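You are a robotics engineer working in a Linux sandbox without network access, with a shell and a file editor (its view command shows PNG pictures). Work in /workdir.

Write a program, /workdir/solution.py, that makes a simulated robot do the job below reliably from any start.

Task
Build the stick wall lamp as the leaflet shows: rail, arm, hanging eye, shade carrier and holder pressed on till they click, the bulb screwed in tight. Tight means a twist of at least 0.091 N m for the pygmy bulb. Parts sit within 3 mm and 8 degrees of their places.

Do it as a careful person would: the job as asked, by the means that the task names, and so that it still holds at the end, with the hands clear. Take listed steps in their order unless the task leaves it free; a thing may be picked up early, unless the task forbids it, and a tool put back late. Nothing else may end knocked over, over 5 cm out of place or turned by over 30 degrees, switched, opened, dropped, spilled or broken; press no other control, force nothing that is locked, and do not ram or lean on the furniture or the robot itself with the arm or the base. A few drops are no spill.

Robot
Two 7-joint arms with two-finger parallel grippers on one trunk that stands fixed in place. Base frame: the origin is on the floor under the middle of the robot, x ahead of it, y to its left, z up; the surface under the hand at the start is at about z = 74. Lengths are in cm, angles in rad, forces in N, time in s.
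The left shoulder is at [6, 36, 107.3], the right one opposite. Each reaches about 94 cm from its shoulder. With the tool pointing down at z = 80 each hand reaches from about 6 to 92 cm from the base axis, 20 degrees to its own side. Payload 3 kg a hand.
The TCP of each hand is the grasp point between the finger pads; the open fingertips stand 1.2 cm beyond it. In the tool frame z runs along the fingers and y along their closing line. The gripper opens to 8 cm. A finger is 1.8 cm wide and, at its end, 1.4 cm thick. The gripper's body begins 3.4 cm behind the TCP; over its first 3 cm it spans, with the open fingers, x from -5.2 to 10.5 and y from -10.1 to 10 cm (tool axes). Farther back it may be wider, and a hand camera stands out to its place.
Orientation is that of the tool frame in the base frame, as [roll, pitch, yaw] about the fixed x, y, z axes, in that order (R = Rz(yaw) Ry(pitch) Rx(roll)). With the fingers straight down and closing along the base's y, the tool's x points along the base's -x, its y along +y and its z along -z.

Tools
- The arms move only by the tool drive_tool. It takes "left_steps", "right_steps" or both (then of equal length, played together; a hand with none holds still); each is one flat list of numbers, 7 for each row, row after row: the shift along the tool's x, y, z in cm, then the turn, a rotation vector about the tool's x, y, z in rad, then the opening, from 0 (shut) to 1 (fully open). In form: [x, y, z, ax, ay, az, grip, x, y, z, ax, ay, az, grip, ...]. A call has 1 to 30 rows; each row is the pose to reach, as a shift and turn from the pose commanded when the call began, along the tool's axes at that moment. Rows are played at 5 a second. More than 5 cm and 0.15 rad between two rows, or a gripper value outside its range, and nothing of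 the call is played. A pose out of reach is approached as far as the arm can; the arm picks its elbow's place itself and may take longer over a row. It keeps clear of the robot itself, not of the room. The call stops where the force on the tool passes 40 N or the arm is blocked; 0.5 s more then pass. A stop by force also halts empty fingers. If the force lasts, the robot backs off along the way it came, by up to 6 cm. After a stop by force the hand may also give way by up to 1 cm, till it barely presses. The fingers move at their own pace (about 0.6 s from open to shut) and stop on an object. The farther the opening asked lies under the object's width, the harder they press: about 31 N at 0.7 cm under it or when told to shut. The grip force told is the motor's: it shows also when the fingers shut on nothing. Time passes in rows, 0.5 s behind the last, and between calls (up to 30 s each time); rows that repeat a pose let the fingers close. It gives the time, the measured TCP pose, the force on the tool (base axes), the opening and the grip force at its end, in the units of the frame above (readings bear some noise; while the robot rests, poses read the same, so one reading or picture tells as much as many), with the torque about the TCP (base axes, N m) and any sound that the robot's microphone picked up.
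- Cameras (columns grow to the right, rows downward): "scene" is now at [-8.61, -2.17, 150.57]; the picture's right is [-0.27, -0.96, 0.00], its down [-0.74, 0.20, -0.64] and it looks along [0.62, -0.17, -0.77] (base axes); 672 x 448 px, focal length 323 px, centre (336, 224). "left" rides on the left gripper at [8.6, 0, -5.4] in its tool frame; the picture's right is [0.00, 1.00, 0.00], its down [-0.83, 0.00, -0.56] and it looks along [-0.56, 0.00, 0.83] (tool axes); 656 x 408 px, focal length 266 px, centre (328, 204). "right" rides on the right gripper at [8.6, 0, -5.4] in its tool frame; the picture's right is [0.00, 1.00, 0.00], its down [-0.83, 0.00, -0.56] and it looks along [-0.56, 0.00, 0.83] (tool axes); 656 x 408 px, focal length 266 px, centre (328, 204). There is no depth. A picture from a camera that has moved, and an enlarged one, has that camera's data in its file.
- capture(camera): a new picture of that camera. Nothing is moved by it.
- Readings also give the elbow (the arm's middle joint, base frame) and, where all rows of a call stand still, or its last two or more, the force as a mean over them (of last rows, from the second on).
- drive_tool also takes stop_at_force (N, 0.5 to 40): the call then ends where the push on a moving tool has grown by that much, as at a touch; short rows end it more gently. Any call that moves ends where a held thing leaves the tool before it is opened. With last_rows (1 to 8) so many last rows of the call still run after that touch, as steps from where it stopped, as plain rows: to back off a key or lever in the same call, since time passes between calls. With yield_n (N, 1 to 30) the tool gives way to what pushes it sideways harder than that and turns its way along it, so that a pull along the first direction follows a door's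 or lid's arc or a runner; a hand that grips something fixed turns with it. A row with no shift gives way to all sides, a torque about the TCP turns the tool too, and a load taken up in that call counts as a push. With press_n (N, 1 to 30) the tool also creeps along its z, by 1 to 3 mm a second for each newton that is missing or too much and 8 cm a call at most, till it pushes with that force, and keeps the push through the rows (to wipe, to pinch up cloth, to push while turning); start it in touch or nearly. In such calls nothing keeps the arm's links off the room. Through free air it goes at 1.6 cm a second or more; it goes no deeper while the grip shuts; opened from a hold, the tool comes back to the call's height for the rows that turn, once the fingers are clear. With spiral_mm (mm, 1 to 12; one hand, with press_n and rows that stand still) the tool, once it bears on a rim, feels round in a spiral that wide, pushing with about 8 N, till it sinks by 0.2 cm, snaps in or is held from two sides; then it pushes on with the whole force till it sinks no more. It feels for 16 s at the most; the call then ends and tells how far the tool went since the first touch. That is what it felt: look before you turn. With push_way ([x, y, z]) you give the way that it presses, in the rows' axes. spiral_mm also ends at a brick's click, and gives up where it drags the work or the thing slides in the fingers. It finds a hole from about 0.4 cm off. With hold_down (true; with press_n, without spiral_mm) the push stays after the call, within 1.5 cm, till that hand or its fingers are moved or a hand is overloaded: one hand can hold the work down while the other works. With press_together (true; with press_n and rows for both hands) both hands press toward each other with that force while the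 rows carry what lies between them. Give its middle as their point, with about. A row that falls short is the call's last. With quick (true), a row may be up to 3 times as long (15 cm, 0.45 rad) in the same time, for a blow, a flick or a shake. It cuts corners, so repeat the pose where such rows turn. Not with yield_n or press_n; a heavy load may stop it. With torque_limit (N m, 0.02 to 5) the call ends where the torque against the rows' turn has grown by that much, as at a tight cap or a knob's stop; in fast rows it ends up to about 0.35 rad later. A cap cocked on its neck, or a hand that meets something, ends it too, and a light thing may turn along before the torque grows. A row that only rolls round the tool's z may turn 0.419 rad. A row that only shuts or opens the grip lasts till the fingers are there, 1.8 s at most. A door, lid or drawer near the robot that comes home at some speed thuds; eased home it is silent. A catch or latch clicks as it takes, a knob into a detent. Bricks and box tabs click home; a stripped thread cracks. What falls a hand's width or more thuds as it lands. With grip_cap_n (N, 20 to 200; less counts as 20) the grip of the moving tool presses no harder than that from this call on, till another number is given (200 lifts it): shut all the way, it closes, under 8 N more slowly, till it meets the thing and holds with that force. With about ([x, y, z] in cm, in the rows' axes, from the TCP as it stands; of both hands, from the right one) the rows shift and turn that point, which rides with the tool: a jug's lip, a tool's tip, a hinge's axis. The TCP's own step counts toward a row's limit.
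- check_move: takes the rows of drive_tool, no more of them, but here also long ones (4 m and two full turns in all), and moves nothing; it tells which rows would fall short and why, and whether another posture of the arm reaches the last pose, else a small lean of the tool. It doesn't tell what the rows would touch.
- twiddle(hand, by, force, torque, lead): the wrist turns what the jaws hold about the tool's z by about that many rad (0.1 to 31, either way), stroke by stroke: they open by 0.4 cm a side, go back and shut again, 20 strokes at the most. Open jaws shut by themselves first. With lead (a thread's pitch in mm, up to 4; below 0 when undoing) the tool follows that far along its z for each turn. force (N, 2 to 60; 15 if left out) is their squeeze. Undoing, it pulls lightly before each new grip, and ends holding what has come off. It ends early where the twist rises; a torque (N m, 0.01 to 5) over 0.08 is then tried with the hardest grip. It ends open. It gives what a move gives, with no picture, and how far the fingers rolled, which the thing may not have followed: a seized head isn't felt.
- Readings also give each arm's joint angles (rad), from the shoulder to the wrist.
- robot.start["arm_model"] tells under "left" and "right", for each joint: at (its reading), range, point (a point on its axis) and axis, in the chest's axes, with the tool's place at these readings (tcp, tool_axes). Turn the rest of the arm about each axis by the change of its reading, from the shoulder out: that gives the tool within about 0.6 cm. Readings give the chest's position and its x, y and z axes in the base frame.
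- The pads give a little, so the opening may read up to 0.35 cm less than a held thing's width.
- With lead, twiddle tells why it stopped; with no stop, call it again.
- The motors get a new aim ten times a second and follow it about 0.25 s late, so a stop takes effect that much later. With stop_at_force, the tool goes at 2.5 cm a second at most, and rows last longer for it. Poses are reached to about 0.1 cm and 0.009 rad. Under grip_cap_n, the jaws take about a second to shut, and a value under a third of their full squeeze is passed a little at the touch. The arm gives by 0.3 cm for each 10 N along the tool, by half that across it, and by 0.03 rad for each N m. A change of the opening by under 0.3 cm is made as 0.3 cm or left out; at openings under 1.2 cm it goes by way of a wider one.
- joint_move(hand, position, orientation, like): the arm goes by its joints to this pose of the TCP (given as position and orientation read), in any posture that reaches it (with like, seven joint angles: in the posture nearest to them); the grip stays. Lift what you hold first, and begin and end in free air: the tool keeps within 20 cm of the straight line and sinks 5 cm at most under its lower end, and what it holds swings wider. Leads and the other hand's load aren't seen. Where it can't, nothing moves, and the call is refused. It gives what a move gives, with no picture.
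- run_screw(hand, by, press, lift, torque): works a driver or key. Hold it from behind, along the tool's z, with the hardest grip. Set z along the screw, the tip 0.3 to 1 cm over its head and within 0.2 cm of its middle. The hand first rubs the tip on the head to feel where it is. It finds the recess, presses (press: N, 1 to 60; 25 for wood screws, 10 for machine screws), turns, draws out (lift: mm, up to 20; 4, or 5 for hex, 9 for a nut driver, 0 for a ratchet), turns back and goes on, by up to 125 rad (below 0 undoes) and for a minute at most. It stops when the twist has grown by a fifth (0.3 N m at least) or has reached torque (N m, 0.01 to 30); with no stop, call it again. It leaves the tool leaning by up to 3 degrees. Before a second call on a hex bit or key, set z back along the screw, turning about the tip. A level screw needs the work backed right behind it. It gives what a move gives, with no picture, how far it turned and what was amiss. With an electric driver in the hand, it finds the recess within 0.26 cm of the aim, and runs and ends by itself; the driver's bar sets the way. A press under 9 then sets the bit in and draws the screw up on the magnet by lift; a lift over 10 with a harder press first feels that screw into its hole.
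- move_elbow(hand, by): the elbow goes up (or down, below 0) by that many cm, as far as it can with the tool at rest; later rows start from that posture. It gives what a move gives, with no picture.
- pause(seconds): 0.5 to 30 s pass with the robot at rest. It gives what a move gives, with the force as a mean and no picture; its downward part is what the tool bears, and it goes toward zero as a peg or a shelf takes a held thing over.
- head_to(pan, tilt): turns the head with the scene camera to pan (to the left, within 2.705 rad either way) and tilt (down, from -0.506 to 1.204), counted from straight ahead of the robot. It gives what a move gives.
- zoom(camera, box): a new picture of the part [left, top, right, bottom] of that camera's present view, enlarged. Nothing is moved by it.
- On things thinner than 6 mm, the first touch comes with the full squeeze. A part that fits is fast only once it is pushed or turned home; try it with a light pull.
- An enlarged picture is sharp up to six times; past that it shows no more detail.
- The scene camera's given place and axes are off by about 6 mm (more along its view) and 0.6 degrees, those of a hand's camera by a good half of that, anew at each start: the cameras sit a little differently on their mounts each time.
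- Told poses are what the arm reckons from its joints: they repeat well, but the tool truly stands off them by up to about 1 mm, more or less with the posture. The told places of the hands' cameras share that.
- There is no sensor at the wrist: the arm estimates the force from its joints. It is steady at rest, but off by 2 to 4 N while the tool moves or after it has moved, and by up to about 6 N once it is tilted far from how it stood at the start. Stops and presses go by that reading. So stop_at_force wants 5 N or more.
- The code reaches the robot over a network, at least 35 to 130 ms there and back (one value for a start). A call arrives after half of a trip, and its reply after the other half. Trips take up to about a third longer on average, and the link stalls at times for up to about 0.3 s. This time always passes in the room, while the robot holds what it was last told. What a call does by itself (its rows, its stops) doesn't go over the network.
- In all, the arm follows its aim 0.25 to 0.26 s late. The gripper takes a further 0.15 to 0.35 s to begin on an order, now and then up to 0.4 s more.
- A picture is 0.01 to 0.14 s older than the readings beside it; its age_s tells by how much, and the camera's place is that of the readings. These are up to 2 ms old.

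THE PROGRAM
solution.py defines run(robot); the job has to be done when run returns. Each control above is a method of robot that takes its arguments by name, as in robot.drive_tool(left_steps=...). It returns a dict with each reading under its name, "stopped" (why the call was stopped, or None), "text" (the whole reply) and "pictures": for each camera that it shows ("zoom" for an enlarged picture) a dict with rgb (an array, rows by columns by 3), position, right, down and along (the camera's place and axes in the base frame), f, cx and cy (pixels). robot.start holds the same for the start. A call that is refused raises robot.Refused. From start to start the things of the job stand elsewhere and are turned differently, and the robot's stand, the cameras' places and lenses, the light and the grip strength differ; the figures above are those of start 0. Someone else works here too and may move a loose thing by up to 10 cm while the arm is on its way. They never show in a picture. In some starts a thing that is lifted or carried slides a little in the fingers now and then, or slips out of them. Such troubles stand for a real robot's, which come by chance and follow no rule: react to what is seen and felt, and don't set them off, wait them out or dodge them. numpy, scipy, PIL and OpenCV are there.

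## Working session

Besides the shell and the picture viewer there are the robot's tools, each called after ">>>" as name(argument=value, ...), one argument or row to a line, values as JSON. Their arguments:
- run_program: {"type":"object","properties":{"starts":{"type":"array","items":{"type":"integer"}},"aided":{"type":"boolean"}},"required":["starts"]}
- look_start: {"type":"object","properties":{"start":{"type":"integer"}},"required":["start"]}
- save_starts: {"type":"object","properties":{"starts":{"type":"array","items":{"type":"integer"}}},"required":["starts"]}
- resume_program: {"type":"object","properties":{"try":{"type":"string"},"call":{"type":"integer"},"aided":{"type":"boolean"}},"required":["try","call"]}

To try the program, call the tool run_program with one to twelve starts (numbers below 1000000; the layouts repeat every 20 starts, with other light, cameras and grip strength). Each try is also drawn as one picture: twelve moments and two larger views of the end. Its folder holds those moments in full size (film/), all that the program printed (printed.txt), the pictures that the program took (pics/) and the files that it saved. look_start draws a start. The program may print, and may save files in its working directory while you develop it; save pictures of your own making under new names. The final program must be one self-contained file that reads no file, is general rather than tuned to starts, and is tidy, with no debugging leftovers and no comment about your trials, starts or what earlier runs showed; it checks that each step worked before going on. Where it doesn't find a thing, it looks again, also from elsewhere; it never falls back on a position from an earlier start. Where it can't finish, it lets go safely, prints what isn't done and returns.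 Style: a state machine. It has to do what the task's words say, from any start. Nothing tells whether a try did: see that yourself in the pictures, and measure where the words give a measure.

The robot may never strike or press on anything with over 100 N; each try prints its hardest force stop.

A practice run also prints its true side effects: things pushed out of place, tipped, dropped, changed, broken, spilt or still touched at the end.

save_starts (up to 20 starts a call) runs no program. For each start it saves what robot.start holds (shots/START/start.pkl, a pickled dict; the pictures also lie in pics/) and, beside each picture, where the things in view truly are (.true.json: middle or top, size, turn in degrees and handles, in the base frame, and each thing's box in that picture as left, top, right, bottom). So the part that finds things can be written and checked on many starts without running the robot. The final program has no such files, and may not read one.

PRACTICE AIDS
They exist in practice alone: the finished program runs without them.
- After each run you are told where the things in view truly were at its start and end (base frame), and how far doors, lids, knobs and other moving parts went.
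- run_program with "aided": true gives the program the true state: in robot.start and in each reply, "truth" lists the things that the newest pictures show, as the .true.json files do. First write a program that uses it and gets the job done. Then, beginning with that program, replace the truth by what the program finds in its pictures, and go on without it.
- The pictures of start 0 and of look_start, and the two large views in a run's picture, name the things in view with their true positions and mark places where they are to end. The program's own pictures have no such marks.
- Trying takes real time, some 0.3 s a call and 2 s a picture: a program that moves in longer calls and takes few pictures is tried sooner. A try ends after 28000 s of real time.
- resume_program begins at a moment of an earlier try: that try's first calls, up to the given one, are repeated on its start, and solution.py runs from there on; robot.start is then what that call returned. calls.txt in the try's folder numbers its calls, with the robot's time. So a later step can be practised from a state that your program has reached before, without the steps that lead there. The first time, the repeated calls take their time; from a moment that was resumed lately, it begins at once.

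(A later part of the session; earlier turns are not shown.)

```bash
cd /workdir && cat src/d_scene.py src/e_hand.py
```

```text
# ---------------------------------------------------------------------------- what is known of the work

# The room that the leaning leaflet may take up, wherever it stands behind the board, and all that is farther back.
LEAFLET = Shape(blanks=[np.vstack([box(-34, 34, 0, 40, -2, -2), box(-34, 34, 8.4, 40, 26, 26)]),
                        box(-60, 60, 12, 40, -2, 26)])


@dataclass(eq=False)
class Item:
    """A part that lies about, on its stand or not."""
    kind: Kind
    pose: np.ndarray
    stored: bool

    def body(self):
        return Body(self.kind.stored if self.stored else self.kind.shape, self.pose)

    def fitted(self, views, reach, fixed=()):
        return fit_level(views, self.body().shape, self.pose, reach, min(0.4, PI / self.kind.turns), fixed)


@dataclass(eq=False)
class Scene:
    plate: np.ndarray = None                       # the pose of the back plate
    lamp: Shape = PLATE.shape                      # the plate with all that is on it
    placed: dict = field(default_factory=dict)     # for the steps that are done, the part's pose on the plate
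    items: list = field(default_factory=list)
    stands: list = field(default_factory=list)     # the stands that are empty
    background: np.ndarray = 0.0                   # what looked odd while all parts were on their stands
    last_seen: np.ndarray = field(default_factory=lambda: np.zeros(3))

    @property
    def undone(self):
        return [step for step in range(len(STEPS)) if step not in self.placed]

    @property
    def kind(self):
        return STEPS[self.undone[0]][0]

    @property
    def home(self):
        return self.plate @ pose(STEPS[self.undone[0]][1])

    def homes(self):
        return [self.home @ flat(0, 0, 0, 2 * PI * k / self.kind.turns) for k in range(self.kind.turns)]

    def nearest_home(self, at):
        return min(self.homes(), key=lambda home: apart(home, at)[1])

    def built(self, steps):
        """The plate with the parts of these steps.  Braces may lean, so their edges are left out."""
        groups = [list(group) for group in PLATE.shape.source]
        for step in steps:
            kind = STEPS[step][0]
            more = [[apply(self.placed[step], solid) for solid in group] for group in kind.shape.source]
            for group, added in zip(groups, ([], [], more[0], []) if kind is BRACE else more):
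                group += added
        return Shape(*groups)

    def note(self, step, at):
        """Notes where a step's part sits on the plate, or with None that it does not."""
        self.placed = {k: m for k, m in {**self.placed, step: at}.items() if m is not None}
        self.lamp = self.built(self.placed)

    def lacks(self, kind):
        """Whether a part of this kind is neither on the lamp nor known to lie about."""
        return sum(STEPS[step][0] is kind for step in self.undone) > sum(item.kind is kind for item in self.items)

    def remove(self, item):
        self.items.remove(item)
        self.last_seen = item.pose[:3, 3]
        if item.stored:
            self.stands.append(Body(Shape(blanks=item.kind.stand), item.pose))

    def bodies(self, but=None):
        bodies = [item.body() for item in self.items if item is not but] + self.stands
        if but is not None and but.stored:
            bodies.append(Body(Shape(blanks=but.kind.stand), but.pose))
        return bodies + ([] if self.plate is None else [Body(self.lamp, self.plate)])

    def obstacles(self, but=None):
        """The bodies with the board, the table and the leaflet, which stands behind the board and all parts."""
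        behind = max([BOARD[1] + 1, *(apply(item.pose, item.kind.shape.wire)[:, 1].max() + 1 for item in self.items)])
        return [Body(GROUND, np.eye(4)), Body(LEAFLET, flat(0, behind)), *self.bodies(but)]

    def fit_lamp(self, views, reach, about, fixed=(), shape=None):
        """The lamp's best fit to the views, which show it about the given point, and farther off if need be."""
        level = flat(*self.plate[:2, 3], 0, yaw_of(self.plate))
        lamp = Body(shape or self.lamp, level, (1, 1, 0.1, 0.003, 0.003, 0.2), pose(about))
        best = locate(views, lamp, (reach, reach, 0, 0, 0, reach / 8), fixed)
        if best.support < CLEAR:
            best = max(best, locate(views, lamp, (1.5, 1.5, 0, 0, 0, 0.15), fixed), key=lambda fit: fit.evidence)
        return best

    def fit_region(self):
        """Points that bound what has to be seen to fit the present part."""
        r = self.kind.sight
        return apply(self.home, box(-4, 3, -2, 2, 0, 11) if self.kind is ARM else box(-r, r, -r / 2, r / 2, -1, 3.5))


def clearance(shape, at, bodies, limit):
    """How far a shape at a pose keeps from the bodies, up to a limit; zero or less if it meets one."""
    for body in bodies:
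        there = inverse(body.pose) @ at
        if np.linalg.norm(apply(there, shape.middle) - body.shape.middle) < shape.radius + body.shape.radius + limit:
            limit = body.shape.nearest(apply(there, shape.wire), limit)
            if limit > 0:
                limit = shape.nearest(apply(inverse(there), body.shape.wire), limit)
            if limit <= 0:
                break
    return limit
# ---------------------------------------------------------------------------- the hands

DOWN = pose(turn=(0, PI, 0))
OPEN = 8.0


class Trouble(Exception):
    """Something did not go as planned."""


SETBACKS = (Trouble, ArithmeticError, LookupError, TypeError, ValueError, cv2.error)     # or the pictures made no sense


def tool_pose(point, yaw, pitch=0.0):
    """Fingers down, the camera looking along the yaw; pitch swings the camera's sight downward."""
    return flat(*point, yaw) @ pose(turn=(0, pitch, 0)) @ DOWN


class Link:
    """The robot's controls, with the newest readings and the number of joints heard to click that still hold."""

    def __init__(self, robot):
        self.robot, self.readings, self.clicks = robot, dict(robot.start), 0

    def __call__(self, control, **arguments):
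        try:
            reply = getattr(self.robot, control)(**arguments)
        except self.robot.Refused as refusal:
            raise Trouble(f"{control} was refused: {refusal}") from refusal
        if "left_position" in reply:
            self.readings = reply
        heard = str(reply.get("heard"))
        self.clicks += heard.count("snap") - heard.count("pop")
        return reply

    def settle(self):
        self("pause", seconds=0.6)


class Arm:
    """An arm's joints, to tell which poses (in the base frame) it holds with ease."""

    def __init__(self, start, side):
        model = start["arm_model"][side]
        chest = axes_at(start["chest position"], *unit(np.array(start["chest axes"])[1:]))
        self.rest = np.array(model["at"])
        self.axes, self.points = unit(np.array(model["axis"]) @ chest[:3, :3].T), apply(chest, model["point"])
        self.tool = chest @ axes_at(model["tcp"], *unit(np.array(model["tool_axes"])[1:]))
        self.low, self.high = np.array(model["range"]).T + [[0.04], [-0.04]]
        self.low[3] = 0.5       # the arm never stretches quite straight
        self.easy = np.r_[self.rest[:6], (self.low[6] + self.high[6]) / 2]

    def forward(self, angles):
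        """For rows of joint angles: the tool's poses, and the joints' axes and places."""
        m, step = np.tile(np.eye(4), (2, len(angles), 1, 1))
        axes, points = [], []
        for axis, point, turn in zip(self.axes, self.points, (angles - self.rest).T):
            axes.append(m[:, :3, :3] @ axis)
            points.append(m[:, :3, :3] @ point + m[:, :3, 3])
            step[:, :3, :3] = Rotation.from_rotvec(np.outer(turn, axis)).as_matrix()
            step[:, :3, 3] = point - step[:, :3, :3] @ point
            m = m @ step
        return m @ self.tool, np.stack(axes, 1), np.stack(points, 1)

    def solve(self, goals):
        """Joint angles for the goals, and their strain: about 1 at ease, infinite out of reach."""
        angles = np.tile(self.easy, (len(goals), 1))
        for weight in np.r_[np.full(30, 0.1), np.zeros(8)]:
            tools, axes, points = self.forward(angles)
            turn = Rotation.from_matrix(goals[:, :3, :3] @ tools[:, :3, :3].transpose(0, 2, 1)).as_rotvec()
            miss = np.c_[(goals - tools)[:, :3, 3] / 30, turn][..., None]
            rates = np.concatenate([np.cross(axes, tools[:, None, :3, 3] - points) / 30, axes], 2)
            tight = np.exp((self.low - angles) / 0.25) - np.exp((angles - self.high) / 0.25)
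            pull = weight * (0.5 * (self.easy - angles) + 3 * tight)[..., None]
            back = rates.transpose(0, 2, 1)
            step = (pull + rates @ np.linalg.solve(back @ rates + 0.003 * np.eye(6), miss - back @ pull))[..., 0]
            step /= np.maximum(1, np.abs(step).max(1, keepdims=True) / 0.3)
            angles = (angles + step).clip(self.low, self.high)
        strain = 4 * np.abs(tight).sum(1) + 0.15 * ((angles - self.easy) ** 2).sum(1)
        return angles, np.where(np.abs(miss).max((1, 2)) < 0.01, strain, np.inf)


class Hand:
    def __init__(self, link, side, scene):
        self.link, self.side, self.scene = link, side, scene
        self.arm = Arm(link.readings, side)
        self.sign = 1 if side == "left" else -1
        self.partner = None
        self.board = np.eye(4)       # the board in the base frame, as this arm reckons
        self.offset = np.eye(4)      # the camera's true pose against its told one
        self.aim = self.reading()    # the pose last commanded, in the base frame
        self.opening = self.gap
        self.load = None             # what it holds, as a body in the tool frame
        self.hemmed = False          # whether the other arm was in the way that was checked last
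        self.aloof = False           # whether it parks farther out, having been in the other arm's way
        picture = link.readings["pictures"][side]
        self.mount = inverse(self.aim) @ camera_pose(picture)
        self.lens = {key: picture[key] for key in ("rgb", "f", "cx", "cy")}

    # ---- readings

    def reading(self):
        m = pose(self.link.readings[self.side + "_position"])
        m[:3, :3] = Rotation.from_euler("xyz", self.link.readings[self.side + "_orientation"]).as_matrix()
        return m

    @property
    def tool(self):
        return inverse(self.board) @ self.reading()

    @property
    def held(self):
        """The pose of what it holds."""
        return self.tool @ self.load.pose

    @property
    def gap(self):
        return self.link.readings[self.side + "_finger_gap"]

    @property
    def angles(self):
        return np.array(self.link.readings[self.side + "_joint angles"])

    @property
    def cramped(self):
        """Whether the wrist is rolled far over or nearly straight."""
        return abs(self.angles[4]) > 1.4 or self.angles[5] < 0.3

    @property
    def push(self):
        """The force with which the tool bears down."""
        return self.link.readings[self.side + "_force"][2]

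    @property
    def shape(self):
        return hand_shape(round(self.gap, 1))

    @property
    def parking(self):
        place = inverse(self.board) @ tool_pose((50, 33 * self.sign, 108), -0.6 * self.sign)
        return flat(-self.sign * self.aloof * max(0, BOARD[0] + 6 - abs(place[0, 3])), 0) @ place

    @property
    def parked(self):
        return apart(self.tool, self.parking)[0] < 2

    def bodies(self):
        """The hand and what it holds."""
        return [Body(self.shape, self.tool), *([Body(self.load.shape, self.held)] if self.load else [])]

    def swing(self, tool):
        """The tool's yaw from this hand's middle posture, counted outward."""
        middle = PI / 2 - 0.6 * self.sign
        across = tool[:3, 1]
        return -self.sign * ((np.arctan2(-across[0], across[1]) - middle + PI) % (2 * PI) - PI)

    def solve(self, goals):
        return self.arm.solve(self.board @ np.reshape(goals, (-1, 4, 4)))

    def strain(self, goals):
        return self.solve(goals)[1] if len(goals) else np.zeros(0)

    # ---- plain moves

    def rows(self, steps):
        return [float(x) for step in steps for x in (*step, np.clip(self.opening / OPEN, 0, 1))]

    def play(self, steps, **options):
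        """Plays rows, given as vectors from the commanded pose, and keeps track of that pose."""
        reply = self.link("drive_tool", **{self.side + "_steps": self.rows(steps)}, **options)
        self.aim = self.reading() if reply["stopped"] else self.aim @ from_vector(steps[-1])
        if self.load and ("left the tool" in str(reply["stopped"]) or self.gap < 0.08):
            self.scene.last_seen, self.load = self.held[:3, 3], None
            raise Trouble(f"the {self.scene.kind.name} slipped out of the {self.side} hand")
        return reply

    def move(self, goal, speed=3.0, **options):
        """Goes straight to a pose, gently at both ends, at about `speed` cm a row."""
        while True:
            way = to_vector(inverse(self.aim) @ self.board @ goal)
            count = max(1, int(np.ceil(max(np.linalg.norm(way[:3]) / speed, np.linalg.norm(way[3:]) / 0.09))))
            shares = (1 - np.cos(np.linspace(0, PI, min(count, 29) + 2)[1:])) / 2 * min(1, 29 / count)
            reply = self.play(np.outer(shares, way), **options)
            if reply["stopped"] or count <= 29:
                break
        distance, angle = apart(self.aim, self.reading())
        self.aim = between(self.aim, self.reading(), 1.0 if distance > 0.15 or angle > 0.015 else 0.3)
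        return reply

    def go(self, goal, speed=3.0):
        """A move through free air, which has to arrive."""
        for _ in range(2):
            stopped = self.move(goal, speed)["stopped"]
            distance, angle = apart(self.tool, goal)
            if stopped:
                raise Trouble(f"the {self.side} hand was stopped: {stopped}")
            if distance < 0.3 and angle < 0.03:
                return
        raise Trouble(f"the {self.side} hand fell short by {distance:.1f} cm and {angle:.2f} rad")

    def feel(self, shift, force, pace=0.25):
        """Shifts the tool along the board's axes till it meets the force.  Tells whether it did."""
        way = np.r_[(inverse(self.aim) @ self.board)[:3, :3] @ shift, 0, 0, 0]
        count = int(np.clip(np.ceil(np.linalg.norm(shift) / pace), 1, 30))
        return bool(self.play(np.outer(np.arange(1, count + 1) / count, way), stop_at_force=force)["stopped"])

    def creep(self, goal):
        """Goes the last bit of a way by feel.  Tells how far short of the goal it met something twice."""
        for _ in range(2):
            if not self.feel(goal[:3, 3] - self.tool[:3, 3], 8, 0.3):
                return 0.0
        return apart(goal, self.tool)[0]

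    def relax(self):
        """Takes back whatever the tool is pushed beyond where it stands."""
        if apart(self.aim, self.reading())[0] > 0.15:
            self.play(np.outer((0.4, 0.8, 1), to_vector(inverse(self.aim) @ self.reading())))

    def set_gap(self, gap, squeeze=200):
        self.opening = min(gap, OPEN)
        self.play(np.zeros((2, 6)), grip_cap_n=squeeze)

    def let_go(self, room=0.4):
        self.load = None
        self.set_gap(self.gap + 2 * room)

    def reaches(self, *goals):
        steps = [to_vector(inverse(self.aim) @ self.board @ goal) for goal in goals]
        reply = self.link("check_move", **{self.side + "_steps": self.rows(steps)})
        short = reply.get(self.side + " hand would fall short")
        self.hemmed = "other arm" in str(short)
        return not short

    # ---- ways round the things on the board

    def room(self, tool, limit):
        """How far the hand and its load would keep from the things about and the other hand, up to a limit."""
        obstacles, partner = self.scene.obstacles(), self.partner.bodies()
        for shape, at in [(self.shape, tool), *([(self.load.shape, tool @ self.load.pose)] if self.load else [])]:
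            limit = min(clearance(shape, at, obstacles, limit), clearance(shape, at, partner, limit + 1) - 1)
        return limit

    def free(self, stops, least=None):
        """Whether it keeps the least distance on straight ways between the stops, or else comes hardly any nearer."""
        least = min(self.room(stops[0], 0.5) - 0.1, 0.4) if least is None else least
        for a, b in zip(stops, stops[1:]):
            length, done = np.dot(apart(a, b), (1, 18)) + 1e-6, 0.0
            while done < 1:
                done = min(1, done + max(0.5, self.room(between(a, b, done), max(least, 0) + 3) - least) / length)
                if self.room(between(a, b, done), max(least, 0) + 0.1) <= least:
                    return False
        return True

    def exits(self):
        """Poses nearby to which the way is free, beginning with its own."""
        tool, out = self.tool, flat(-8 * self.sign, 0)
        nearby = [tool, backed(tool, 7), out @ tool, raised(tool, 7), flat(0, -7) @ tool, out @ backed(tool, 12)]
        return (stop for stop in nearby if self.free([tool, stop]))

    def routes(self, goal, margin):
        """Stops on ways up, across and down, each as low as the things about allow."""
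        halfway = []
        if apart(self.tool, goal)[1] > 1.5:
            middle = (self.angles + self.solve(goal)[0]) / 2
            halfway = [inverse(self.board) @ self.arm.forward(middle)[0][0]]
        entries = [entry for entry in (goal, backed(goal, 7)) if self.free([raised(entry, 12), entry, goal], 0.3)]
        for start, entry in ((start, entry) for start in self.exits() for entry in entries[:1]):
            for height in np.arange(max(start[2, 3], entry[2, 3]), 50, 1.5):
                stops = [raised(end, height - end[2, 3]) for end in (start, *halfway, entry)]
                if halfway:
                    stops[1][:3, 3] = (stops[0] + stops[2])[:3, 3] / 2
                if self.room(stops[0], margin + 0.1) > margin and self.free(stops, margin):
                    if self.free([start, stops[0]]) and self.free([stops[-1], entry], 0.3):
                        yield [start, *stops, entry, goal]
                    break

    def follow(self, stops):
        for stop in stops:
            if apart(stop, self.tool)[0] > 0.3 or apart(stop, self.tool)[1] > 0.02:
                self.go(stop, 2.0 if apart(stop, stops[-1])[0] < 0.1 else 3.0)

    def travel_to_any(self, goals, margin=2.0, insist=False):
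        """Goes to the first of the goals that can be reached, and tells which that is; else None.

        If it insists, the other hand has to make way."""
        goals = list(goals)
        roll, bend = self.angles[4:6]
        for goal in goals if abs(roll) < PI / 2 or bend > 0.1 else ():
            if len(goals) == 1 or self.strain([goal])[0] < np.inf:
                for stops in itertools.islice(self.routes(goal, margin), 3 if len(goals) == 1 else 1):
                    if self.reaches(*stops):
                        self.follow(stops)
                        return goal
        if goals and insist and not self.partner.parked:
            self.partner.park(insist=False)
        elif goals and self.cramped:
            self.unwind()
        elif goals and self.hemmed and self.partner.parked and not self.partner.aloof:
            self.partner.aloof = True
            self.partner.park(insist=False)
        else:
            return None
        return self.travel_to_any(goals, margin)

    def travel(self, goal, margin=2.0):
        if self.travel_to_any([goal], margin, insist=not self.partner.load) is None:
            raise Trouble(f"no free way for the {self.side} hand")

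    def park(self, insist=True):
        """Goes high to its own side, in an easy posture."""
        if self.travel_to_any([self.parking], insist=insist) is None or self.cramped:
            self.unwind()

    def unwind(self):
        """Goes to its parking place by its joints, which frees a wrist that has flipped over or is at its end."""
        for stop in self.exits():
            if self.room(stop, 3.1) > 3 and self.reaches(stop):
                self.follow([stop])
                break
        start, end = self.angles, self.solve(self.parking)[0][0]
        least, shares = np.clip(self.room(self.tool, 3) - 0.5, 0.3, 2.5), np.linspace(0, 1, 13)[:, None]
        for spread, detour in zip(np.linspace(0, 0.7, 200), np.random.default_rng(0).normal(size=(200, 7))):
            way = start + shares * (end - start) + np.interp(shares, (0, 0.25, 1), (0, spread, 0)) * detour
            tools = self.arm.forward(way)[0]
            if (way > self.arm.low)[1:].all() and (way < self.arm.high)[1:].all() and self.free(
                    [self.tool, *(inverse(self.board) @ tools[1:])], least):
                break
        else:
            raise Trouble(f"the {self.side} hand is shut in")
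        log('unwind', self.side, start, spread, least)
        for angles, tool in zip(way[3::3], tools[3::3]):
            reply = self.link("joint_move", hand=self.side, position=tool[:3, 3].tolist(), like=angles.tolist(),
                              orientation=Rotation.from_matrix(tool[:3, :3]).as_euler("xyz").tolist())
            self.aim = self.reading()
            if reply["stopped"]:
                break
        if self.cramped:
            raise Trouble(f"the {self.side} wrist did not come free")

    # ---- the camera

    def facing(self, point, distance, yaw, pitch):
        """The tool pose at which the camera has the point in the middle of its picture."""
        tool = tool_pose((0, 0, 0), yaw, pitch)
        tool[:3, 3] = point - apply(tool @ self.mount, (0, 0, distance))
        return tool

    def look_down_on(self, point, turn, pitch):
        """Takes the camera to a place high over a point, about as asked.  Tells whether there was one."""
        tallest = max([apply(b.pose, b.shape.bounds())[:, 2].max() for b in self.scene.bodies()], default=0)
        distance = 29 + max(0, tallest - 12)
        changes = ((0, 1), (0.2, 1), (0.2, 0.7), (0.4, 1), (0.4, 0.7), (-0.2, 1), (-0.2, 0.7))
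        goals = [self.facing(point, distance, PI / 2 + turn * share * self.sign, pitch - less)
                 for less, share in changes]
        if self.travel_to_any(goals) is None:
            return False
        self.link.settle()
        return True

    def view(self, picture):
        fingers = Body(Shape(blanks=palm_boxes()[:2] + finger_boxes(self.gap)), self.tool)
        camera = inverse(self.board) @ camera_pose(picture) @ self.offset
        return View(picture, camera, [fingers, self.partner.bodies()[0]])

    def look(self, points):
        """An enlarged picture that takes in these points."""
        whole = View(self.lens, self.tool @ self.mount @ self.offset)
        pixels = whole.project(np.asarray(points, float))[0].clip(0, whole.size)
        half = whole.size / 2 * np.clip((np.ptp(pixels, axis=0) / whole.size).max(), 1 / 6, 1)
        centre = ((pixels.min(0) + pixels.max(0)) / 2).clip(half, whole.size - half)
        corners = [int(round(x)) for x in (*(centre - half), *(centre + half))]
        return self.view(self.link("zoom", camera=self.side, box=corners)["pictures"]["zoom"])

    def look_round(self, points):
        """Enlarged pictures of the points from several sides."""
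        return [self.look(points) for turn, pitch in ((0.0, 0.0), (0.9, 0.1), (-0.5, 0.6), (-1.5, 0.0))
                if self.look_down_on(points.mean(0), turn, pitch)]

    def scan(self):
        """Wide views of this hand's half of the board, which also calibrate its camera."""
        told, views, misfit = [], [], np.inf
        for x, turn, pitch in ((23, 0.0, 0.0), (23, 0.8, 0.15), (13, -0.5, 0.6), (18, -1.4, 0.1)):
            if self.look_down_on((-x * self.sign, 0, 0), turn, pitch):
                picture = self.link("capture", camera=self.side)["pictures"][self.side]
                view = self.view(picture)
                if register(view, rough=not views):
                    told.append(camera_pose(picture))
                    views.append(view)
                    self.board, self.offset, misfit = calibrate(told, [v.camera for v in views], self.board)
        log('calib', self.side, len(views), to_vector(self.board), to_vector(self.offset), misfit)
        if len(views) < 3 or misfit > 12:
            raise Trouble("the board's grid was not made out")
        return views
```

```bash
cd /workdir && cat src/e_plan.py
```

```text
# ---------------------------------------------------------------------------- choosing grasps

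STAND_OFF = 13.0     # from how far a hand comes straight in to a part that the other one holds


@dataclass(eq=False)
class Grasp:
    pose: np.ndarray     # the tool in the part's frame
    width: float         # the fingers' gap on the part
    opening: float       # their gap before
    cost: float = 0.0


@dataclass(eq=False)
class Hold:
    """A hand that has the part in a grasp, with the part at a pose."""
    hand: Hand
    grasp: Grasp
    at: np.ndarray
    cost: float = 0.0

    @property
    def tool(self):
        return self.at @ self.grasp.pose


@dataclass(eq=False)
class Plan:
    """How a part is picked up and put in; if the hands differ, where one gives it to the other.

    Without a seat the part is only laid where there is more room."""
    pick: Hold
    seat: Hold = None
    meeting: np.ndarray = None


def closing_lines(item):
    """Directions across a round part's axis, the first of them level."""
    up = item.pose[2, :3]
    first = np.arctan2(up[0], -up[1]) if abs(up[2]) < 0.98 else PI / 2
    return [np.array([np.cos(t), np.sin(t), 0]) for t in first + np.arange(8) * PI / 8]


def fitting_grasps(item):
    """The grasps in which a part can be put into its place."""
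    kind = item.kind
    first = np.arctan2(*closing_lines(item)[0][1::-1]) - PI / 2 if kind.round else 0.0
    grasps = []
    leans = span(kind.lean, 0.15)
    for (rank, (x, y, z)), k, lean in itertools.product(enumerate(kind.grips), range(kind.sides), leans):
        lowest = 0.25 + 0.92 * abs(np.sin(lean)) + 1.2 * np.cos(lean)       # the fingertips stay over the part's foot
        tool = tool_pose((x, y, max(z, lowest)), first + 2 * PI * k / kind.sides, lean)
        cost = 1.5 * abs(lean) + 2 * lean ** 2 + 2.5 * (rank > 0)
        grasps.append(Grasp(tool, kind.width, min(OPEN, kind.width + 2 * kind.room), cost))
    return grasps


def other_grasps(item, levelled=0.0):
    """Grasps from above at those of the part's pinches that lie about level, less this share of their slope."""
    shape, up = item.kind.shape, item.pose[2, :3]
    outline = shape.at[::max(1, len(shape.at) // 300)]
    grasps = []
    pinches = [(point, side * unit(np.array(line, float)), width) for point, given, width in item.kind.pinches
               for line in (closing_lines(item) if given is None else [given]) for side in (1, -1)]
    for point, line, width in pinches:
        slope = line @ up
        if abs(slope) > 0.6 or levelled and abs(slope) < 0.04:
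            continue
        square_on, lift = axes_at(point, unit(line - levelled * slope * up), -up), levelled * abs(slope) * width / 2
        for lean, aside, depth in itertools.product(span(0.9, 0.3), (0, 0.5, -0.5), (0, 0.45, 0.8, 1.05)):
            tool = square_on @ pose(turn=lean * Y) @ pose((aside, 0, -depth))
            local = apply(inverse(tool), outline)
            beside = (np.abs(local[:, 0]) < 1.1) & (local[:, 2] < 1.2) & (np.abs(local[:, 1]) > width / 2 + 0.2)
            if depth + lift < 1.3 and not beside.any() and PALM.nearest(local, 0.3) >= 0.3:
                cost = 1 + 1.5 * depth ** 2 + abs(aside)
                grasps += [Grasp(tool, width, min(OPEN, width + spare), cost + 1 / spare) for spare in (1.2, 0.6)]
    return grasps


def tightness(grasp, way, bodies):
    """A cost for how closely the open hand passes things at these tool poses; infinite if it would meet them.

    The fingertips may come down to what the part lies on."""
    room = 1.5
    for tool in way:
        if clearance(fingers_shape(grasp.opening), raised(tool, 0.22), bodies, 0.2) < 0.14:
            return np.inf
        room = clearance(PALM, tool, bodies, room)
        if room < 0.25:
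            return np.inf
    return 3 * (1.5 - room)


def feasible(holds, way, bodies):
    """Those of the holds that have room along a way and are within reach, cheapest first."""
    costs = {}
    for hold in holds:
        key = (hold.grasp.opening, *hold.tool.round(2).ravel())
        if key not in costs:
            costs[key] = tightness(hold.grasp, way(hold.tool), bodies)
        hold.cost += hold.grasp.cost + costs[key] + 0.25 * abs(hold.hand.swing(hold.tool) - 0.8)
    for hand in {hold.hand for hold in holds}:
        mine = [hold for hold in holds if hold.hand is hand and hold.cost < np.inf]
        for hold, strain in zip(mine, hand.strain([hold.tool for hold in mine])):
            hold.cost += 0.3 * strain
    return sorted((hold for hold in holds if hold.cost < np.inf), key=lambda hold: hold.cost)


def picks(hands, item, grasps):
    bodies = hands[0].scene.obstacles(item)
    holds = [Hold(hand, grasp, item.pose, 2.0 * (hand.sign * item.pose[0, 3] > 0) + 2 * (1 + down))
             for grasp in grasps for down in [(item.pose @ grasp.pose)[2, 2]] if down < -0.45 for hand in hands]
    return feasible(holds, lambda tool: [backed(tool, back) for back in (0, 2, 4.5)], bodies)


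def seats(hands, item, grasps):
    scene = hands[0].scene
    homes = scene.homes()
    holds = [Hold(hand, grasp, min(homes, key=lambda home: abs(hand.swing(home @ grasp.pose) - 0.8)))
             for grasp in grasps for hand in hands]
    return feasible(holds, lambda tool: [raised(tool, up) for up in (0, 2, 4)], scene.obstacles(item))


def pass_each_other(a, b):
    """Whether either hand can come and go while the other holds the part."""
    if a.pose[:3, 2] @ b.pose[:3, 2] > 0.3:
        return False
    for moving, still in ((a, b), (b, a)):
        other = [Body(hand_shape(still.width), still.pose)]
        for back in (0, 1.5, 3, 6, 9):
            if clearance(hand_shape(moving.opening), backed(moving.pose, back), other, 0.3) < 0.25:
                return False
    return True


def meetings(giver, taker, shape):
    """Poses of the part over the board at which both hands hold it with ease, the best first."""
    turns = Rotation.random(1500, random_state=0).as_matrix()
    giving, taking = (turns @ hold.grasp.pose[:3, 2] for hold in (giver, taker))
    uncrossed = giver.hand.sign * unit(giving - taking)[:, 0] > 0.5
    turns = turns[(giving[:, 2] < 0.1) & (taking[:, 2] < 0.1) & uncrossed]
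    places = lattice((-17, -4, 15), (-7,), (15, 22, 32))
    poses = np.tile(np.eye(4), (len(places), len(turns), 1, 1))
    poses[..., :3, :3] = turns
    poses[..., :3, 3] = places[:, None] - turns @ shape.middle
    poses = poses.reshape(-1, 4, 4)
    if not len(poses):
        return
    solved = [hold.hand.solve(poses @ hold.grasp.pose) for hold in (giver, taker)]
    cost = solved[0][1] + solved[1][1] + 0.15 * poses[:, 2, 3]
    bodies = giver.hand.scene.obstacles()

    def has_room(hold, angles, at):
        tools = [backed(at @ hold.grasp.pose, back) for back in (0, STAND_OFF / 2, STAND_OFF)]
        joints = apply(inverse(hold.hand.board), hold.hand.arm.forward(angles[None])[2][0, 3:])
        return (all(clearance(hand_shape(OPEN), tool, bodies, 3) >= 3 for tool in tools)
                and not any(body.near(joints, 9) for body in bodies) and hold.hand.strain(tools[-1:])[0] < np.inf)

    for k in np.argsort(cost)[:min(150, np.isfinite(cost).sum())]:
        if all(has_room(hold, angles[k], poses[k]) for hold, (angles, _) in zip((giver, taker), solved)):
            yield poses[k]


def direct_plans(picking, seating):
    by_grasp = {(seat.hand, seat.grasp): seat for seat in seating}
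    plans = [Plan(pick, by_grasp[pick.hand, pick.grasp]) for pick in picking if (pick.hand, pick.grasp) in by_grasp]
    return sorted(plans, key=lambda plan: plan.pick.cost + plan.seat.cost + 0.4 * apart(plan.pick.at, plan.seat.at)[1])


def relay_plans(picking, seating, shape):
    """Plans in which one hand picks the part up and the other takes it over."""
    pairs = sorted(((pick, seat) for pick in picking for seat in seating if pick.hand is not seat.hand),
                   key=lambda pair: pair[0].cost + pair[1].cost)
    passing = (pair for pair in pairs[:20000] if pass_each_other(pair[0].grasp, pair[1].grasp))
    for pick, seat in itertools.islice(passing, 12):
        for meeting in itertools.islice(meetings(pick, seat, shape), 2):
            yield Plan(pick, seat, meeting)


def plans(hands, item):
    """The ways to go on with a part, the simplest first."""
    fitting = fitting_grasps(item)
    picking, seating = picks(hands, item, fitting), seats(hands, item, fitting)
    yield from direct_plans(picking, seating)[:12]
    picking = sorted(picking + picks(hands, item, other_grasps(item)), key=lambda pick: pick.cost)
    yield from relay_plans(picking, seating, item.kind.shape)
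    yield from map(Plan, picking[:12])
    yield from map(Plan, picks(hands, item, other_grasps(item, 0.5) + other_grasps(item, 1.0))[:12])


def ways_out(item, bodies):
    """Shifts along the ground that give a part more room, the best first.

    One that has got in between the board and the leaflet can only go lengthwise, to the board's end."""
    shape = item.kind.shape
    middle = apply(item.pose, shape.middle)
    if middle[1] > BOARD[1]:
        way = unit(item.pose[:3, 2] * (1, 1, 0)) if item.kind.round and abs(item.pose[0, 2]) > 0.8 else X
        length = np.clip(BOARD[0] - 3 - abs(middle[0]), 3, 2 / max(abs(way[1]), 0.08))
        return [np.copysign(length, way[0] * middle[0]) * way]

    def room(shift, limit):
        return clearance(shape, pose(shift + 0.2 * Z) @ item.pose, bodies, limit)

    least, shifts = min(room(0, 0.1), 0.1) - 0.05, lattice(span(9, 1.5), span(9, 1.5), [0])
    shifts = [shift for shift in shifts
              if np.linalg.norm(shift) > 2 and (np.abs(middle + shift)[:2] < BOARD - 2.5).all()
              and all(room(share * shift, 0.2) > least for share in np.linspace(0.1, 1, 10))]
    return sorted(shifts, key=lambda shift: 0.15 * np.linalg.norm(shift) - room(shift, 3))


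def drags(hands, item):
    """Holds in which shut fingertips press on a part, best near its leading end, each with the way to draw it."""
    scene, kind = hands[0].scene, item.kind
    wire, middle = apply(item.pose, kind.shape.wire), apply(item.pose, kind.shape.middle)
    tops = [np.r_[point[:2], wire[np.linalg.norm((wire - point)[:, :2], axis=1) < 1.3, 2].max(initial=0) + 1.2]
            for point in apply(item.pose, np.unique([pinch[0] for pinch in kind.pinches], axis=0))]
    for shift in ways_out(item, scene.bodies(item))[:20]:
        holds = [Hold(hand, Grasp(tool_pose(top, yaw), 0, 0), np.eye(4), (middle - top) @ unit(shift) / 2)
                 for top in tops for yaw in np.arange(8) * PI / 4 for hand in hands]
        shares = np.linspace(0, 1, 8)
        for hold in feasible(holds, lambda tool: [pose(s * shift) @ tool for s in shares], scene.obstacles(item))[:2]:
            yield hold, shift


def open_places(hand, attitude):
    """Holds in which a hand lays what it has on the board: upright, else as given, else any way that it rests."""
    scene, shape = hand.scene, hand.load.shape
    grasp = Grasp(inverse(hand.load.pose), hand.gap, min(OPEN, round(hand.gap, 1) + 0.8))
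    attitudes = [(np.eye(4), 3 if scene.kind is BULB else -1), (attitude, 0)]
    attitudes += [(aligning(up, Z), 2) for up in scene.kind.rests[1:]]
    holds, bodies = [], scene.bodies()
    for x, y in lattice(span(28, 4), np.arange(-9, 7, 3)):
        for (turned, cost), yaw in itertools.product(attitudes, np.arange(8) * PI / 4):
            at = flat(0, 0, 0, yaw) @ turned
            at = pose(np.r_[x, y, 0] - apply(at, shape.middle)) @ at
            at = raised(at, -apply(at, shape.wire)[:, 2].min())
            hold = Hold(hand, grasp, at, cost + 0.1 * apart(at, hand.held)[0])
            if hold.tool[2, 2] < -0.45 and abs(hand.swing(hold.tool) - 0.8) < 1.2:
                room = clearance(shape, at, bodies, min(6.0, (BOARD + 1 - np.abs(apply(at, shape.wire)[:, :2])).min()))
                hold.cost -= room
                if room > 2.5:
                    holds.append(hold)
    return feasible(holds, lambda tool: [backed(tool, back) for back in (0, 4, 8)], scene.obstacles())
```

```bash
cd /workdir && sed -n 1,340p src/f_job.py
```

```text
# ---------------------------------------------------------------------------- the job

PATIENCE = 12           # setbacks that are put up with in one step
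SLIDE = 2.0             # how far a part may slide in the fingers and still be held
BULB_STEP = [kind for kind, _ in STEPS].index(BULB)
BULB_TURN = 9.2         # how far it turns till it is tight
BULB_PITCH = 2.8        # of its thread, in mm
BULB_TWIST = 0.2        # N m, with a margin over what counts as tight


class Job:
    """The state machine.  Each state is a method that returns the next one."""

    def __init__(self, robot):
        self.link, self.scene = Link(robot), Scene()
        self.hands = [Hand(self.link, side, self.scene) for side in ("left", "right")]
        self.hands[0].partner, self.hands[1].partner = self.hands[::-1]
        self.worker = self.hands[0]
        self.item = self.plan = None
        self.views = []                       # the newest wide views
        self.missed = []                      # tool poses at which the present part was not got
        self.setbacks = [0] * (len(STEPS) + 1)
        self.hitches = 0                      # the setbacks since the part in hand was taken
        self.rounds = 0                       # attempts at what is being done just now
        self.clicks = 0                       # those heard before the present part was taken
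        self.screwed, self.tight = 0.0, False

    def run(self):
        state = self.survey
        while state:
            try:
                state = state()
            except SETBACKS as trouble:
                print(f"Setback: {trouble}")
                self.setbacks[len(self.scene.placed)] += 1
                self.hitches += 1
                state = self.recover if self.troubles <= PATIENCE else self.give_up

    # ---- helpers

    @property
    def kind(self):
        return self.scene.kind

    @property
    def troubles(self):
        return self.setbacks[len(self.scene.placed)]

    @property
    def clicked(self):
        """Whether the present part was heard to click into its place."""
        return bool(self.scene.undone) and self.kind.clicks and self.link.clicks > self.clicks

    def once_more(self, limit, reason):
        self.rounds += 1
        if self.rounds > limit:
            self.rounds = 0
            raise Trouble(reason)

    def sight_board(self):
        return find_board(self.link("capture", camera="scene")["pictures"]["scene"])

    def scan(self):
        self.views = []
        for hand in self.hands:
            if not hand.load:
                hand.partner.park()
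                self.views += hand.scan()

    def find_lamp(self, volume):
        found = max(find_standing(self.views, volume, self.scene.lamp, 0, 2), key=lambda f: f[0], default=None)
        if found is None:
            raise Trouble("the back plate was not found")
        self.scene.plate = found[1].pose

    def post(self, hand, region, busy=()):
        """Takes a hand to its own side of a region, to watch it, clear of the other one at these poses."""
        spot = region.mean(0)
        others = [Body(hand_shape(OPEN), tool) for tool in busy]
        rise = 0.45 if spot[2] < 8 else 0.22
        asides = np.roll((0.55, 0.35, 0.8, 0.2), -self.troubles - self.rounds)
        goals = [hand.facing(spot, distance, PI / 2 - hand.sign * (PI / 2 - aside), rise + lift - 0.97)
                 for distance, aside, lift in itertools.product((25, 30, 34), asides, (0, 0.25))]
        obstacles, bends = self.scene.obstacles(), hand.solve(goals)[0][:, 5]
        free = [goal for goal, bend in zip(goals, bends)
                if bend > 0.2 and clearance(hand.shape, goal, obstacles, 2.7) >= 2.7
                and clearance(hand.shape, goal, others, 4.2) >= 4.2]
        return hand.travel_to_any(free) is not None

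    def grip(self, hand, grasp, at):
        """Closes the fingers on the part, which they centre and square between them."""
        hand.set_gap(0, self.kind.squeeze)
        log('gap', hand.gap, 'for', grasp.width)
        if hand.gap < 0.08 or abs(hand.gap - grasp.width) > 0.3:
            raise Trouble(f"the fingers did not close on the {self.kind.name}")
        off = to_vector(inverse(hand.tool) @ at @ grasp.pose) * (1, 0, 1, 0, 1, 0)
        hand.load = Body(self.kind.shape, from_vector(off) @ inverse(grasp.pose))
        self.worker, self.hitches = hand, 0

    def onward(self):
        """The state that goes on with the part in hand."""
        seat = self.plan.seat
        return self.set_down if seat is None else self.carry if seat.hand is self.worker else self.hand_over

    def next_task(self):
        loose = BULB_STEP in self.scene.placed and not self.tight
        return self.steady if loose else self.approach if self.scene.undone else self.review

    def twist(self, by):
        """Turns the bulb.  Tells whether it was the twist that ended this."""
        hand = self.worker
        reply = self.link("twiddle", hand=hand.side, by=by, force=15, torque=BULB_TWIST, lead=np.sign(by) * BULB_PITCH)
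        log('twiddle', reply['stopped'], reply['fingers rolled'], reply['strokes'], hand.tool[:3, 3], self.link.readings['left_force'], self.link.readings['right_force'])
        hand.aim, hand.opening = hand.reading(), hand.gap
        self.screwed = max(0.0, self.screwed + np.sign(by) * abs(reply["fingers rolled"]))
        return "twist" in str(reply["stopped"])

    def look_at(self, points):
        self.link.settle()
        return self.worker.look(points), self.worker.partner.look(points)

    def fit_lamp(self, views, about, fixed, shape=None):
        """Fits the lamp, and lays the second view to the first by it."""
        lamp = self.scene.fit_lamp(views, 0.6, about, fixed, shape)
        views[1].play = (0.15, 0.15, 0.15, 0.003, 0.003, 0.003)
        refine(views, [lamp], fixed, (0.25, 0.15, 0.1))
        views[1].play = (0,) * 6
        return lamp

    def fit_load(self, views, fixed):
        """Fits the held part, which may have slid and swung between the fingers, and spun if it is round."""
        kind, tool, held = self.kind, self.worker.tool, self.worker.held
        axes = axes_at(tool[:3, 3], tool[:3, 1], (held if kind.round else tool)[:3, 2])
        play = (1, 0.1, 1, 0.01 if kind.round else 0.004, 0.3, 0.3 if kind in (HOLDER, SHADE) else 0.003)
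        body = Body(kind.shape, held, play, axes)
        best = locate(views, body, (0.6, 0.2, 0.6, 0, 0.12, 0), fixed)
        if best.support < 0.55:
            best = max(best, locate(views, body, (1.5, 0, SLIDE, 0, 0.6, 0), fixed), key=lambda fit: fit.evidence)
        if kind is HOLDER:
            best = locate(views, best, (0, 0, 0, 0, 0, PI / 4), fixed)
        return best

    def measure(self):
        """Finds where the held part and the lamp are, from the pictures of both hands."""
        hand, scene = self.worker, self.scene
        foot = apply(hand.held, hand.load.shape.bounds().clip(None, (9, 9, 4)))
        views = self.look_at(np.vstack([scene.fit_region(), foot]))
        lamp = self.fit_lamp(views, scene.home[:3, 3], [Body(hand.load.shape, hand.held)])
        held = self.fit_load(views, [lamp])
        views[1].play = (0.05, 0.05, 0.05, 0.002, 0.002, 0.002)
        refine(views, [lamp, held], (), (0.1, 0.07, 0.05))
        show(self.kind.name, views, [lamp, held])
        log('measure: slid', to_vector(inverse(hand.tool) @ held.pose @ inverse(hand.load.pose)), 'sup %.2f/%.0f' % (held.support, held.seen), 'lamp', to_vector(lamp.pose), 'sup %.2f/%.0f' % (lamp.support, lamp.seen))
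        if min(held.support, lamp.support) < SURE:
            raise Trouble(f"the {self.kind.name} and the lamp were not both made out")
        hand.load.pose, scene.plate = inverse(hand.tool) @ held.pose, lamp.pose

    def seat_pose(self):
        """The tool pose that has the held part in its place."""
        seat = self.plan.seat
        homes = [home @ inverse(self.worker.load.pose) for home in self.scene.homes()]
        return min(homes, key=lambda tool: apart(tool, seat.tool)[1])

    def offset(self):
        """Where the held part stands from its place."""
        held = self.worker.held
        return to_vector(inverse(self.scene.nearest_home(held)) @ held)

    def note_placed(self):
        step = self.scene.undone[0]
        self.scene.note(step, pose(STEPS[step][1]))
        self.rounds, self.clicks = 0, self.link.clicks
        return step

    def inspect(self, views, steps):
        """How far the parts of these steps stand from their places; None for one that does not show there."""
        scene = self.scene
        rest = scene.built(set(scene.placed) - set(steps))
        parts = [Body(STEPS[step][0].shape, scene.plate @ scene.placed[step]) for step in steps]
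        lamp = self.fit_lamp(views, parts[0].pose[:3, 3], parts, rest)
        if lamp.support < SURE:
            raise Trouble("the lamp was not made out")
        scene.plate = lamp.pose
        homes = [scene.plate @ scene.placed[step] for step in steps]
        parts = [Body(part.shape, home, (0.3, 0.1, 0.5, 0.1, 0.05, 0.03), home) for part, home in zip(parts, homes)]
        for k, step in enumerate(steps):
            ranges = (0.2, 0.12, 0.4, 0.18, 0, 0) if STEPS[step][0] is BRACE else (0.2, 0.2, 0.8, 0, 0, 0)
            parts[k] = locate(views, parts[k], ranges, [lamp, *parts[:k], *parts[k + 1:]])
        show('inspect', views, [lamp, *parts])
        log('inspect', *[(to_vector(inverse(h) @ p.pose), '%.2f/%.0f' % (p.support, p.seen)) for h, p in zip(homes, parts)], 'lamp', to_vector(lamp.pose)[[0, 1, 5]], '%.2f' % lamp.support)
        return [to_vector(inverse(home) @ part.pose) if part.support > SURE else None
                for home, part in zip(homes, parts)]

    def undo(self, step):
        self.scene.last_seen = apply(self.scene.plate, STEPS[step][1])
        self.scene.note(step, None)
        raise Trouble(f"the {STEPS[step][0].name} does not sit in its place")

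    def withdraw(self, hand):
        """Takes a hand back by feel till it is clear of the things.  A part that has clicked stays where it is."""
        hand.relax()
        if self.clicked:
            self.note_placed()
            self.worker.load = None
        if not hand.load and hand.opening < hand.gap - 0.1:
            hand.let_go()
        for _ in range(5):
            if hand.room(hand.tool, 2) >= 2:
                break
            hand.move(raised(hand.tool, 3) if hand.load else backed(hand.tool, 3), 1.0, stop_at_force=12)

    def lower(self, depth):
        """Takes the held part straight down till it bears on something, and lets it go."""
        hand = self.worker
        hand.feel(-depth * Z, 6)
        hand.relax()
        self.scene.last_seen = apply(hand.held, hand.load.shape.middle)
        hand.let_go()
        hand.go(backed(hand.tool, 5), 1.0)

    # ---- states: finding things

    def survey(self):
        """Finds the board, calibrates the hand cameras, and finds the plate and the parts on their stands."""
        board = self.sight_board()
        for pan in (0.0, -0.5, 0.5):
            if board is None:
                self.link("head_to", pan=pan, tilt=0.85)
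                board = self.sight_board()
        if board is None:
            for hand in self.hands:
                hand.move(inverse(hand.board) @ pose((-4, 5 * hand.sign, 5)) @ hand.reading(), stop_at_force=10)
            raise Trouble("the board was not found")
        for hand in self.hands:
            hand.board = board
        self.scan()
        scene, volume = self.scene, carve(self.views)
        self.find_lamp(volume)
        found = [(merit, Item(kind, fit.pose, True)) for kind in dict(STEPS) for merit, fit in
                 find_standing(self.views, volume, kind.stored, kind.stand_z, kind.headings)]
        for _, item in sorted(found, key=lambda option: -option[0]):
            middle = apply(item.pose, [item.kind.shape.middle])
            if scene.lacks(item.kind) and not any(body.near(middle, 1) for body in scene.bodies()):
                scene.items.append(item)
        if len(scene.items) == len(STEPS):
            scene.background = ndimage.grey_dilation(oddness(self.views, scene.bodies(), scene.plate)[1], 3)
        return self.approach

    def recover(self):
        """Frees the hands from whatever they were at."""
        self.link.settle()
        if self.scene.plate is None:
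            return self.survey
        for hand in sorted(self.hands, key=lambda hand: hand.load is not None):
            self.withdraw(hand)
        return self.search

    def search(self):
        """Looks the board over again, and forgets the parts that are not where they were."""
        scene, board = self.scene, self.sight_board()
        if board is not None and apart(board, self.worker.board)[0] > 3:
            for hand in self.hands:
                hand.board = board
        self.scan()
        lamp = scene.fit_lamp(self.views, 1.0, scene.plate[:3, 3])
        log('search: lamp', to_vector(lamp.pose), '%.2f' % lamp.support)
        if lamp.support > SURE:
            scene.plate = lamp.pose
        else:
            self.find_lamp(carve(self.views))
        if self.worker.load:
            return self.onward() if self.hitches % 3 else self.set_down
        for item in list(scene.items):
            fit = item.fitted(self.views, 0.5, scene.bodies(item)[-1:])
            log('  ', item.kind.name, '%.2f/%.0f' % (fit.support, fit.seen), to_vector(inverse(item.pose) @ fit.pose))
            if item.stored and fit.support > SURE:
                item.pose = fit.pose
            else:
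                scene.remove(item)
        return self.next_task()

    def hunt(self):
        """Looks closely wherever the missing part may lie, from where it was last seen outward."""
        scene, kind = self.scene, self.kind
        radius, bodies, best = kind.shape.radius, scene.bodies(), None
        points, odd = oddness(self.views, bodies, scene.plate)
        spots = odd_spots(points, np.maximum(odd - scene.background, 0), radius, scene.last_seen)
        if np.linalg.norm((scene.last_seen - scene.home[:3, 3])[:2]) < 3:
            spots.insert(0, scene.home[:3, 3])
        elif np.linalg.norm((np.array(spots[:2]) - scene.last_seen)[:, :2], axis=1).min() > 2.5:
            spots.insert(1, scene.last_seen * (1, 1, 0))
        log('hunt', kind.name, scene.last_seen, np.array(spots).round(1).tolist())
        for spot in spots:
            hand, reach = self.hands[int(spot[0] > 0)], max(3.0, 0.7 * radius)
            hand.partner.park()
            views = hand.look_round(spot + square(radius + 0.7 * reach, 0, radius))
            dump('hunt', views)
            fit = find_fallen(views, kind, spot, reach, bodies) if len(views) > 1 else None
            log('  spot', spot, len(views), fit and (to_vector(fit.pose), '%.2f/%.0f' % (fit.support, fit.seen)))
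            if fit is None or fit.support < CHANCE or fit.seen < 6 * radius:
                continue
            views += hand.look_round(apply(fit.pose, kind.shape.bounds(0.7)))
            fit = best_twin(views, fit, bodies)
            show('hunt', views[-3:], [fit])
            log('  closer', to_vector(fit.pose), '%.2f/%.0f' % (fit.support, fit.seen))
            by_leaflet = apply(fit.pose, kind.shape.middle)[1] > BOARD[1] + 3
            if fit.support > (CLEAR if by_leaflet else SURE) and (best is None or fit.evidence > best.evidence):
                best = fit
            if best and best.support > CLEAR:
                break
        if best is None:
            raise Trouble(f"the {kind.name} was not found")
        if kind is SHADE and best.pose[2, 2] < 0:
            best.pose = best.pose @ pose(2 * kind.shape.middle, PI * X)
        distance, angle = apart(scene.nearest_home(best.pose), best.pose)
        if not kind.clicks and distance < (0.5 if kind is BULB else 0.2) and angle < (0.3 if kind is BULB else 0.07):
            self.note_placed()
            return self.review if kind is BRACE else self.next_task()
        scene.items.append(Item(kind, best.pose, False))
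        return self.approach

    # ---- states: taking a part

    def approach(self):
        """Chooses how to take the next part, goes before it and looks at it closely."""
        scene, kind = self.scene, self.kind
        log('=====', kind.name, self.link.readings['t'])
        if scene.lacks(kind):
            return self.hunt
        item = self.item = min((item for item in scene.items if item.kind is kind),
                               key=lambda item: (item.stored, -item.pose[1, 3]))
        for plan in plans(self.hands, item):
            hand, tool, seat = plan.pick.hand, plan.pick.tool, plan.seat
            if any(apart(tool, missed)[0] < 0.4 and apart(tool, missed)[1] < 0.1 for missed in self.missed):
                continue
            direct = seat is not None and seat.hand is hand
            busy = [backed(tool, 4), raised(seat.tool, kind.entry + 0.7)] if direct else []
            if not (direct and self.post(hand.partner, scene.fit_region(), busy)):
                hand.partner.park()
            hand.set_gap(plan.pick.grasp.opening)
```

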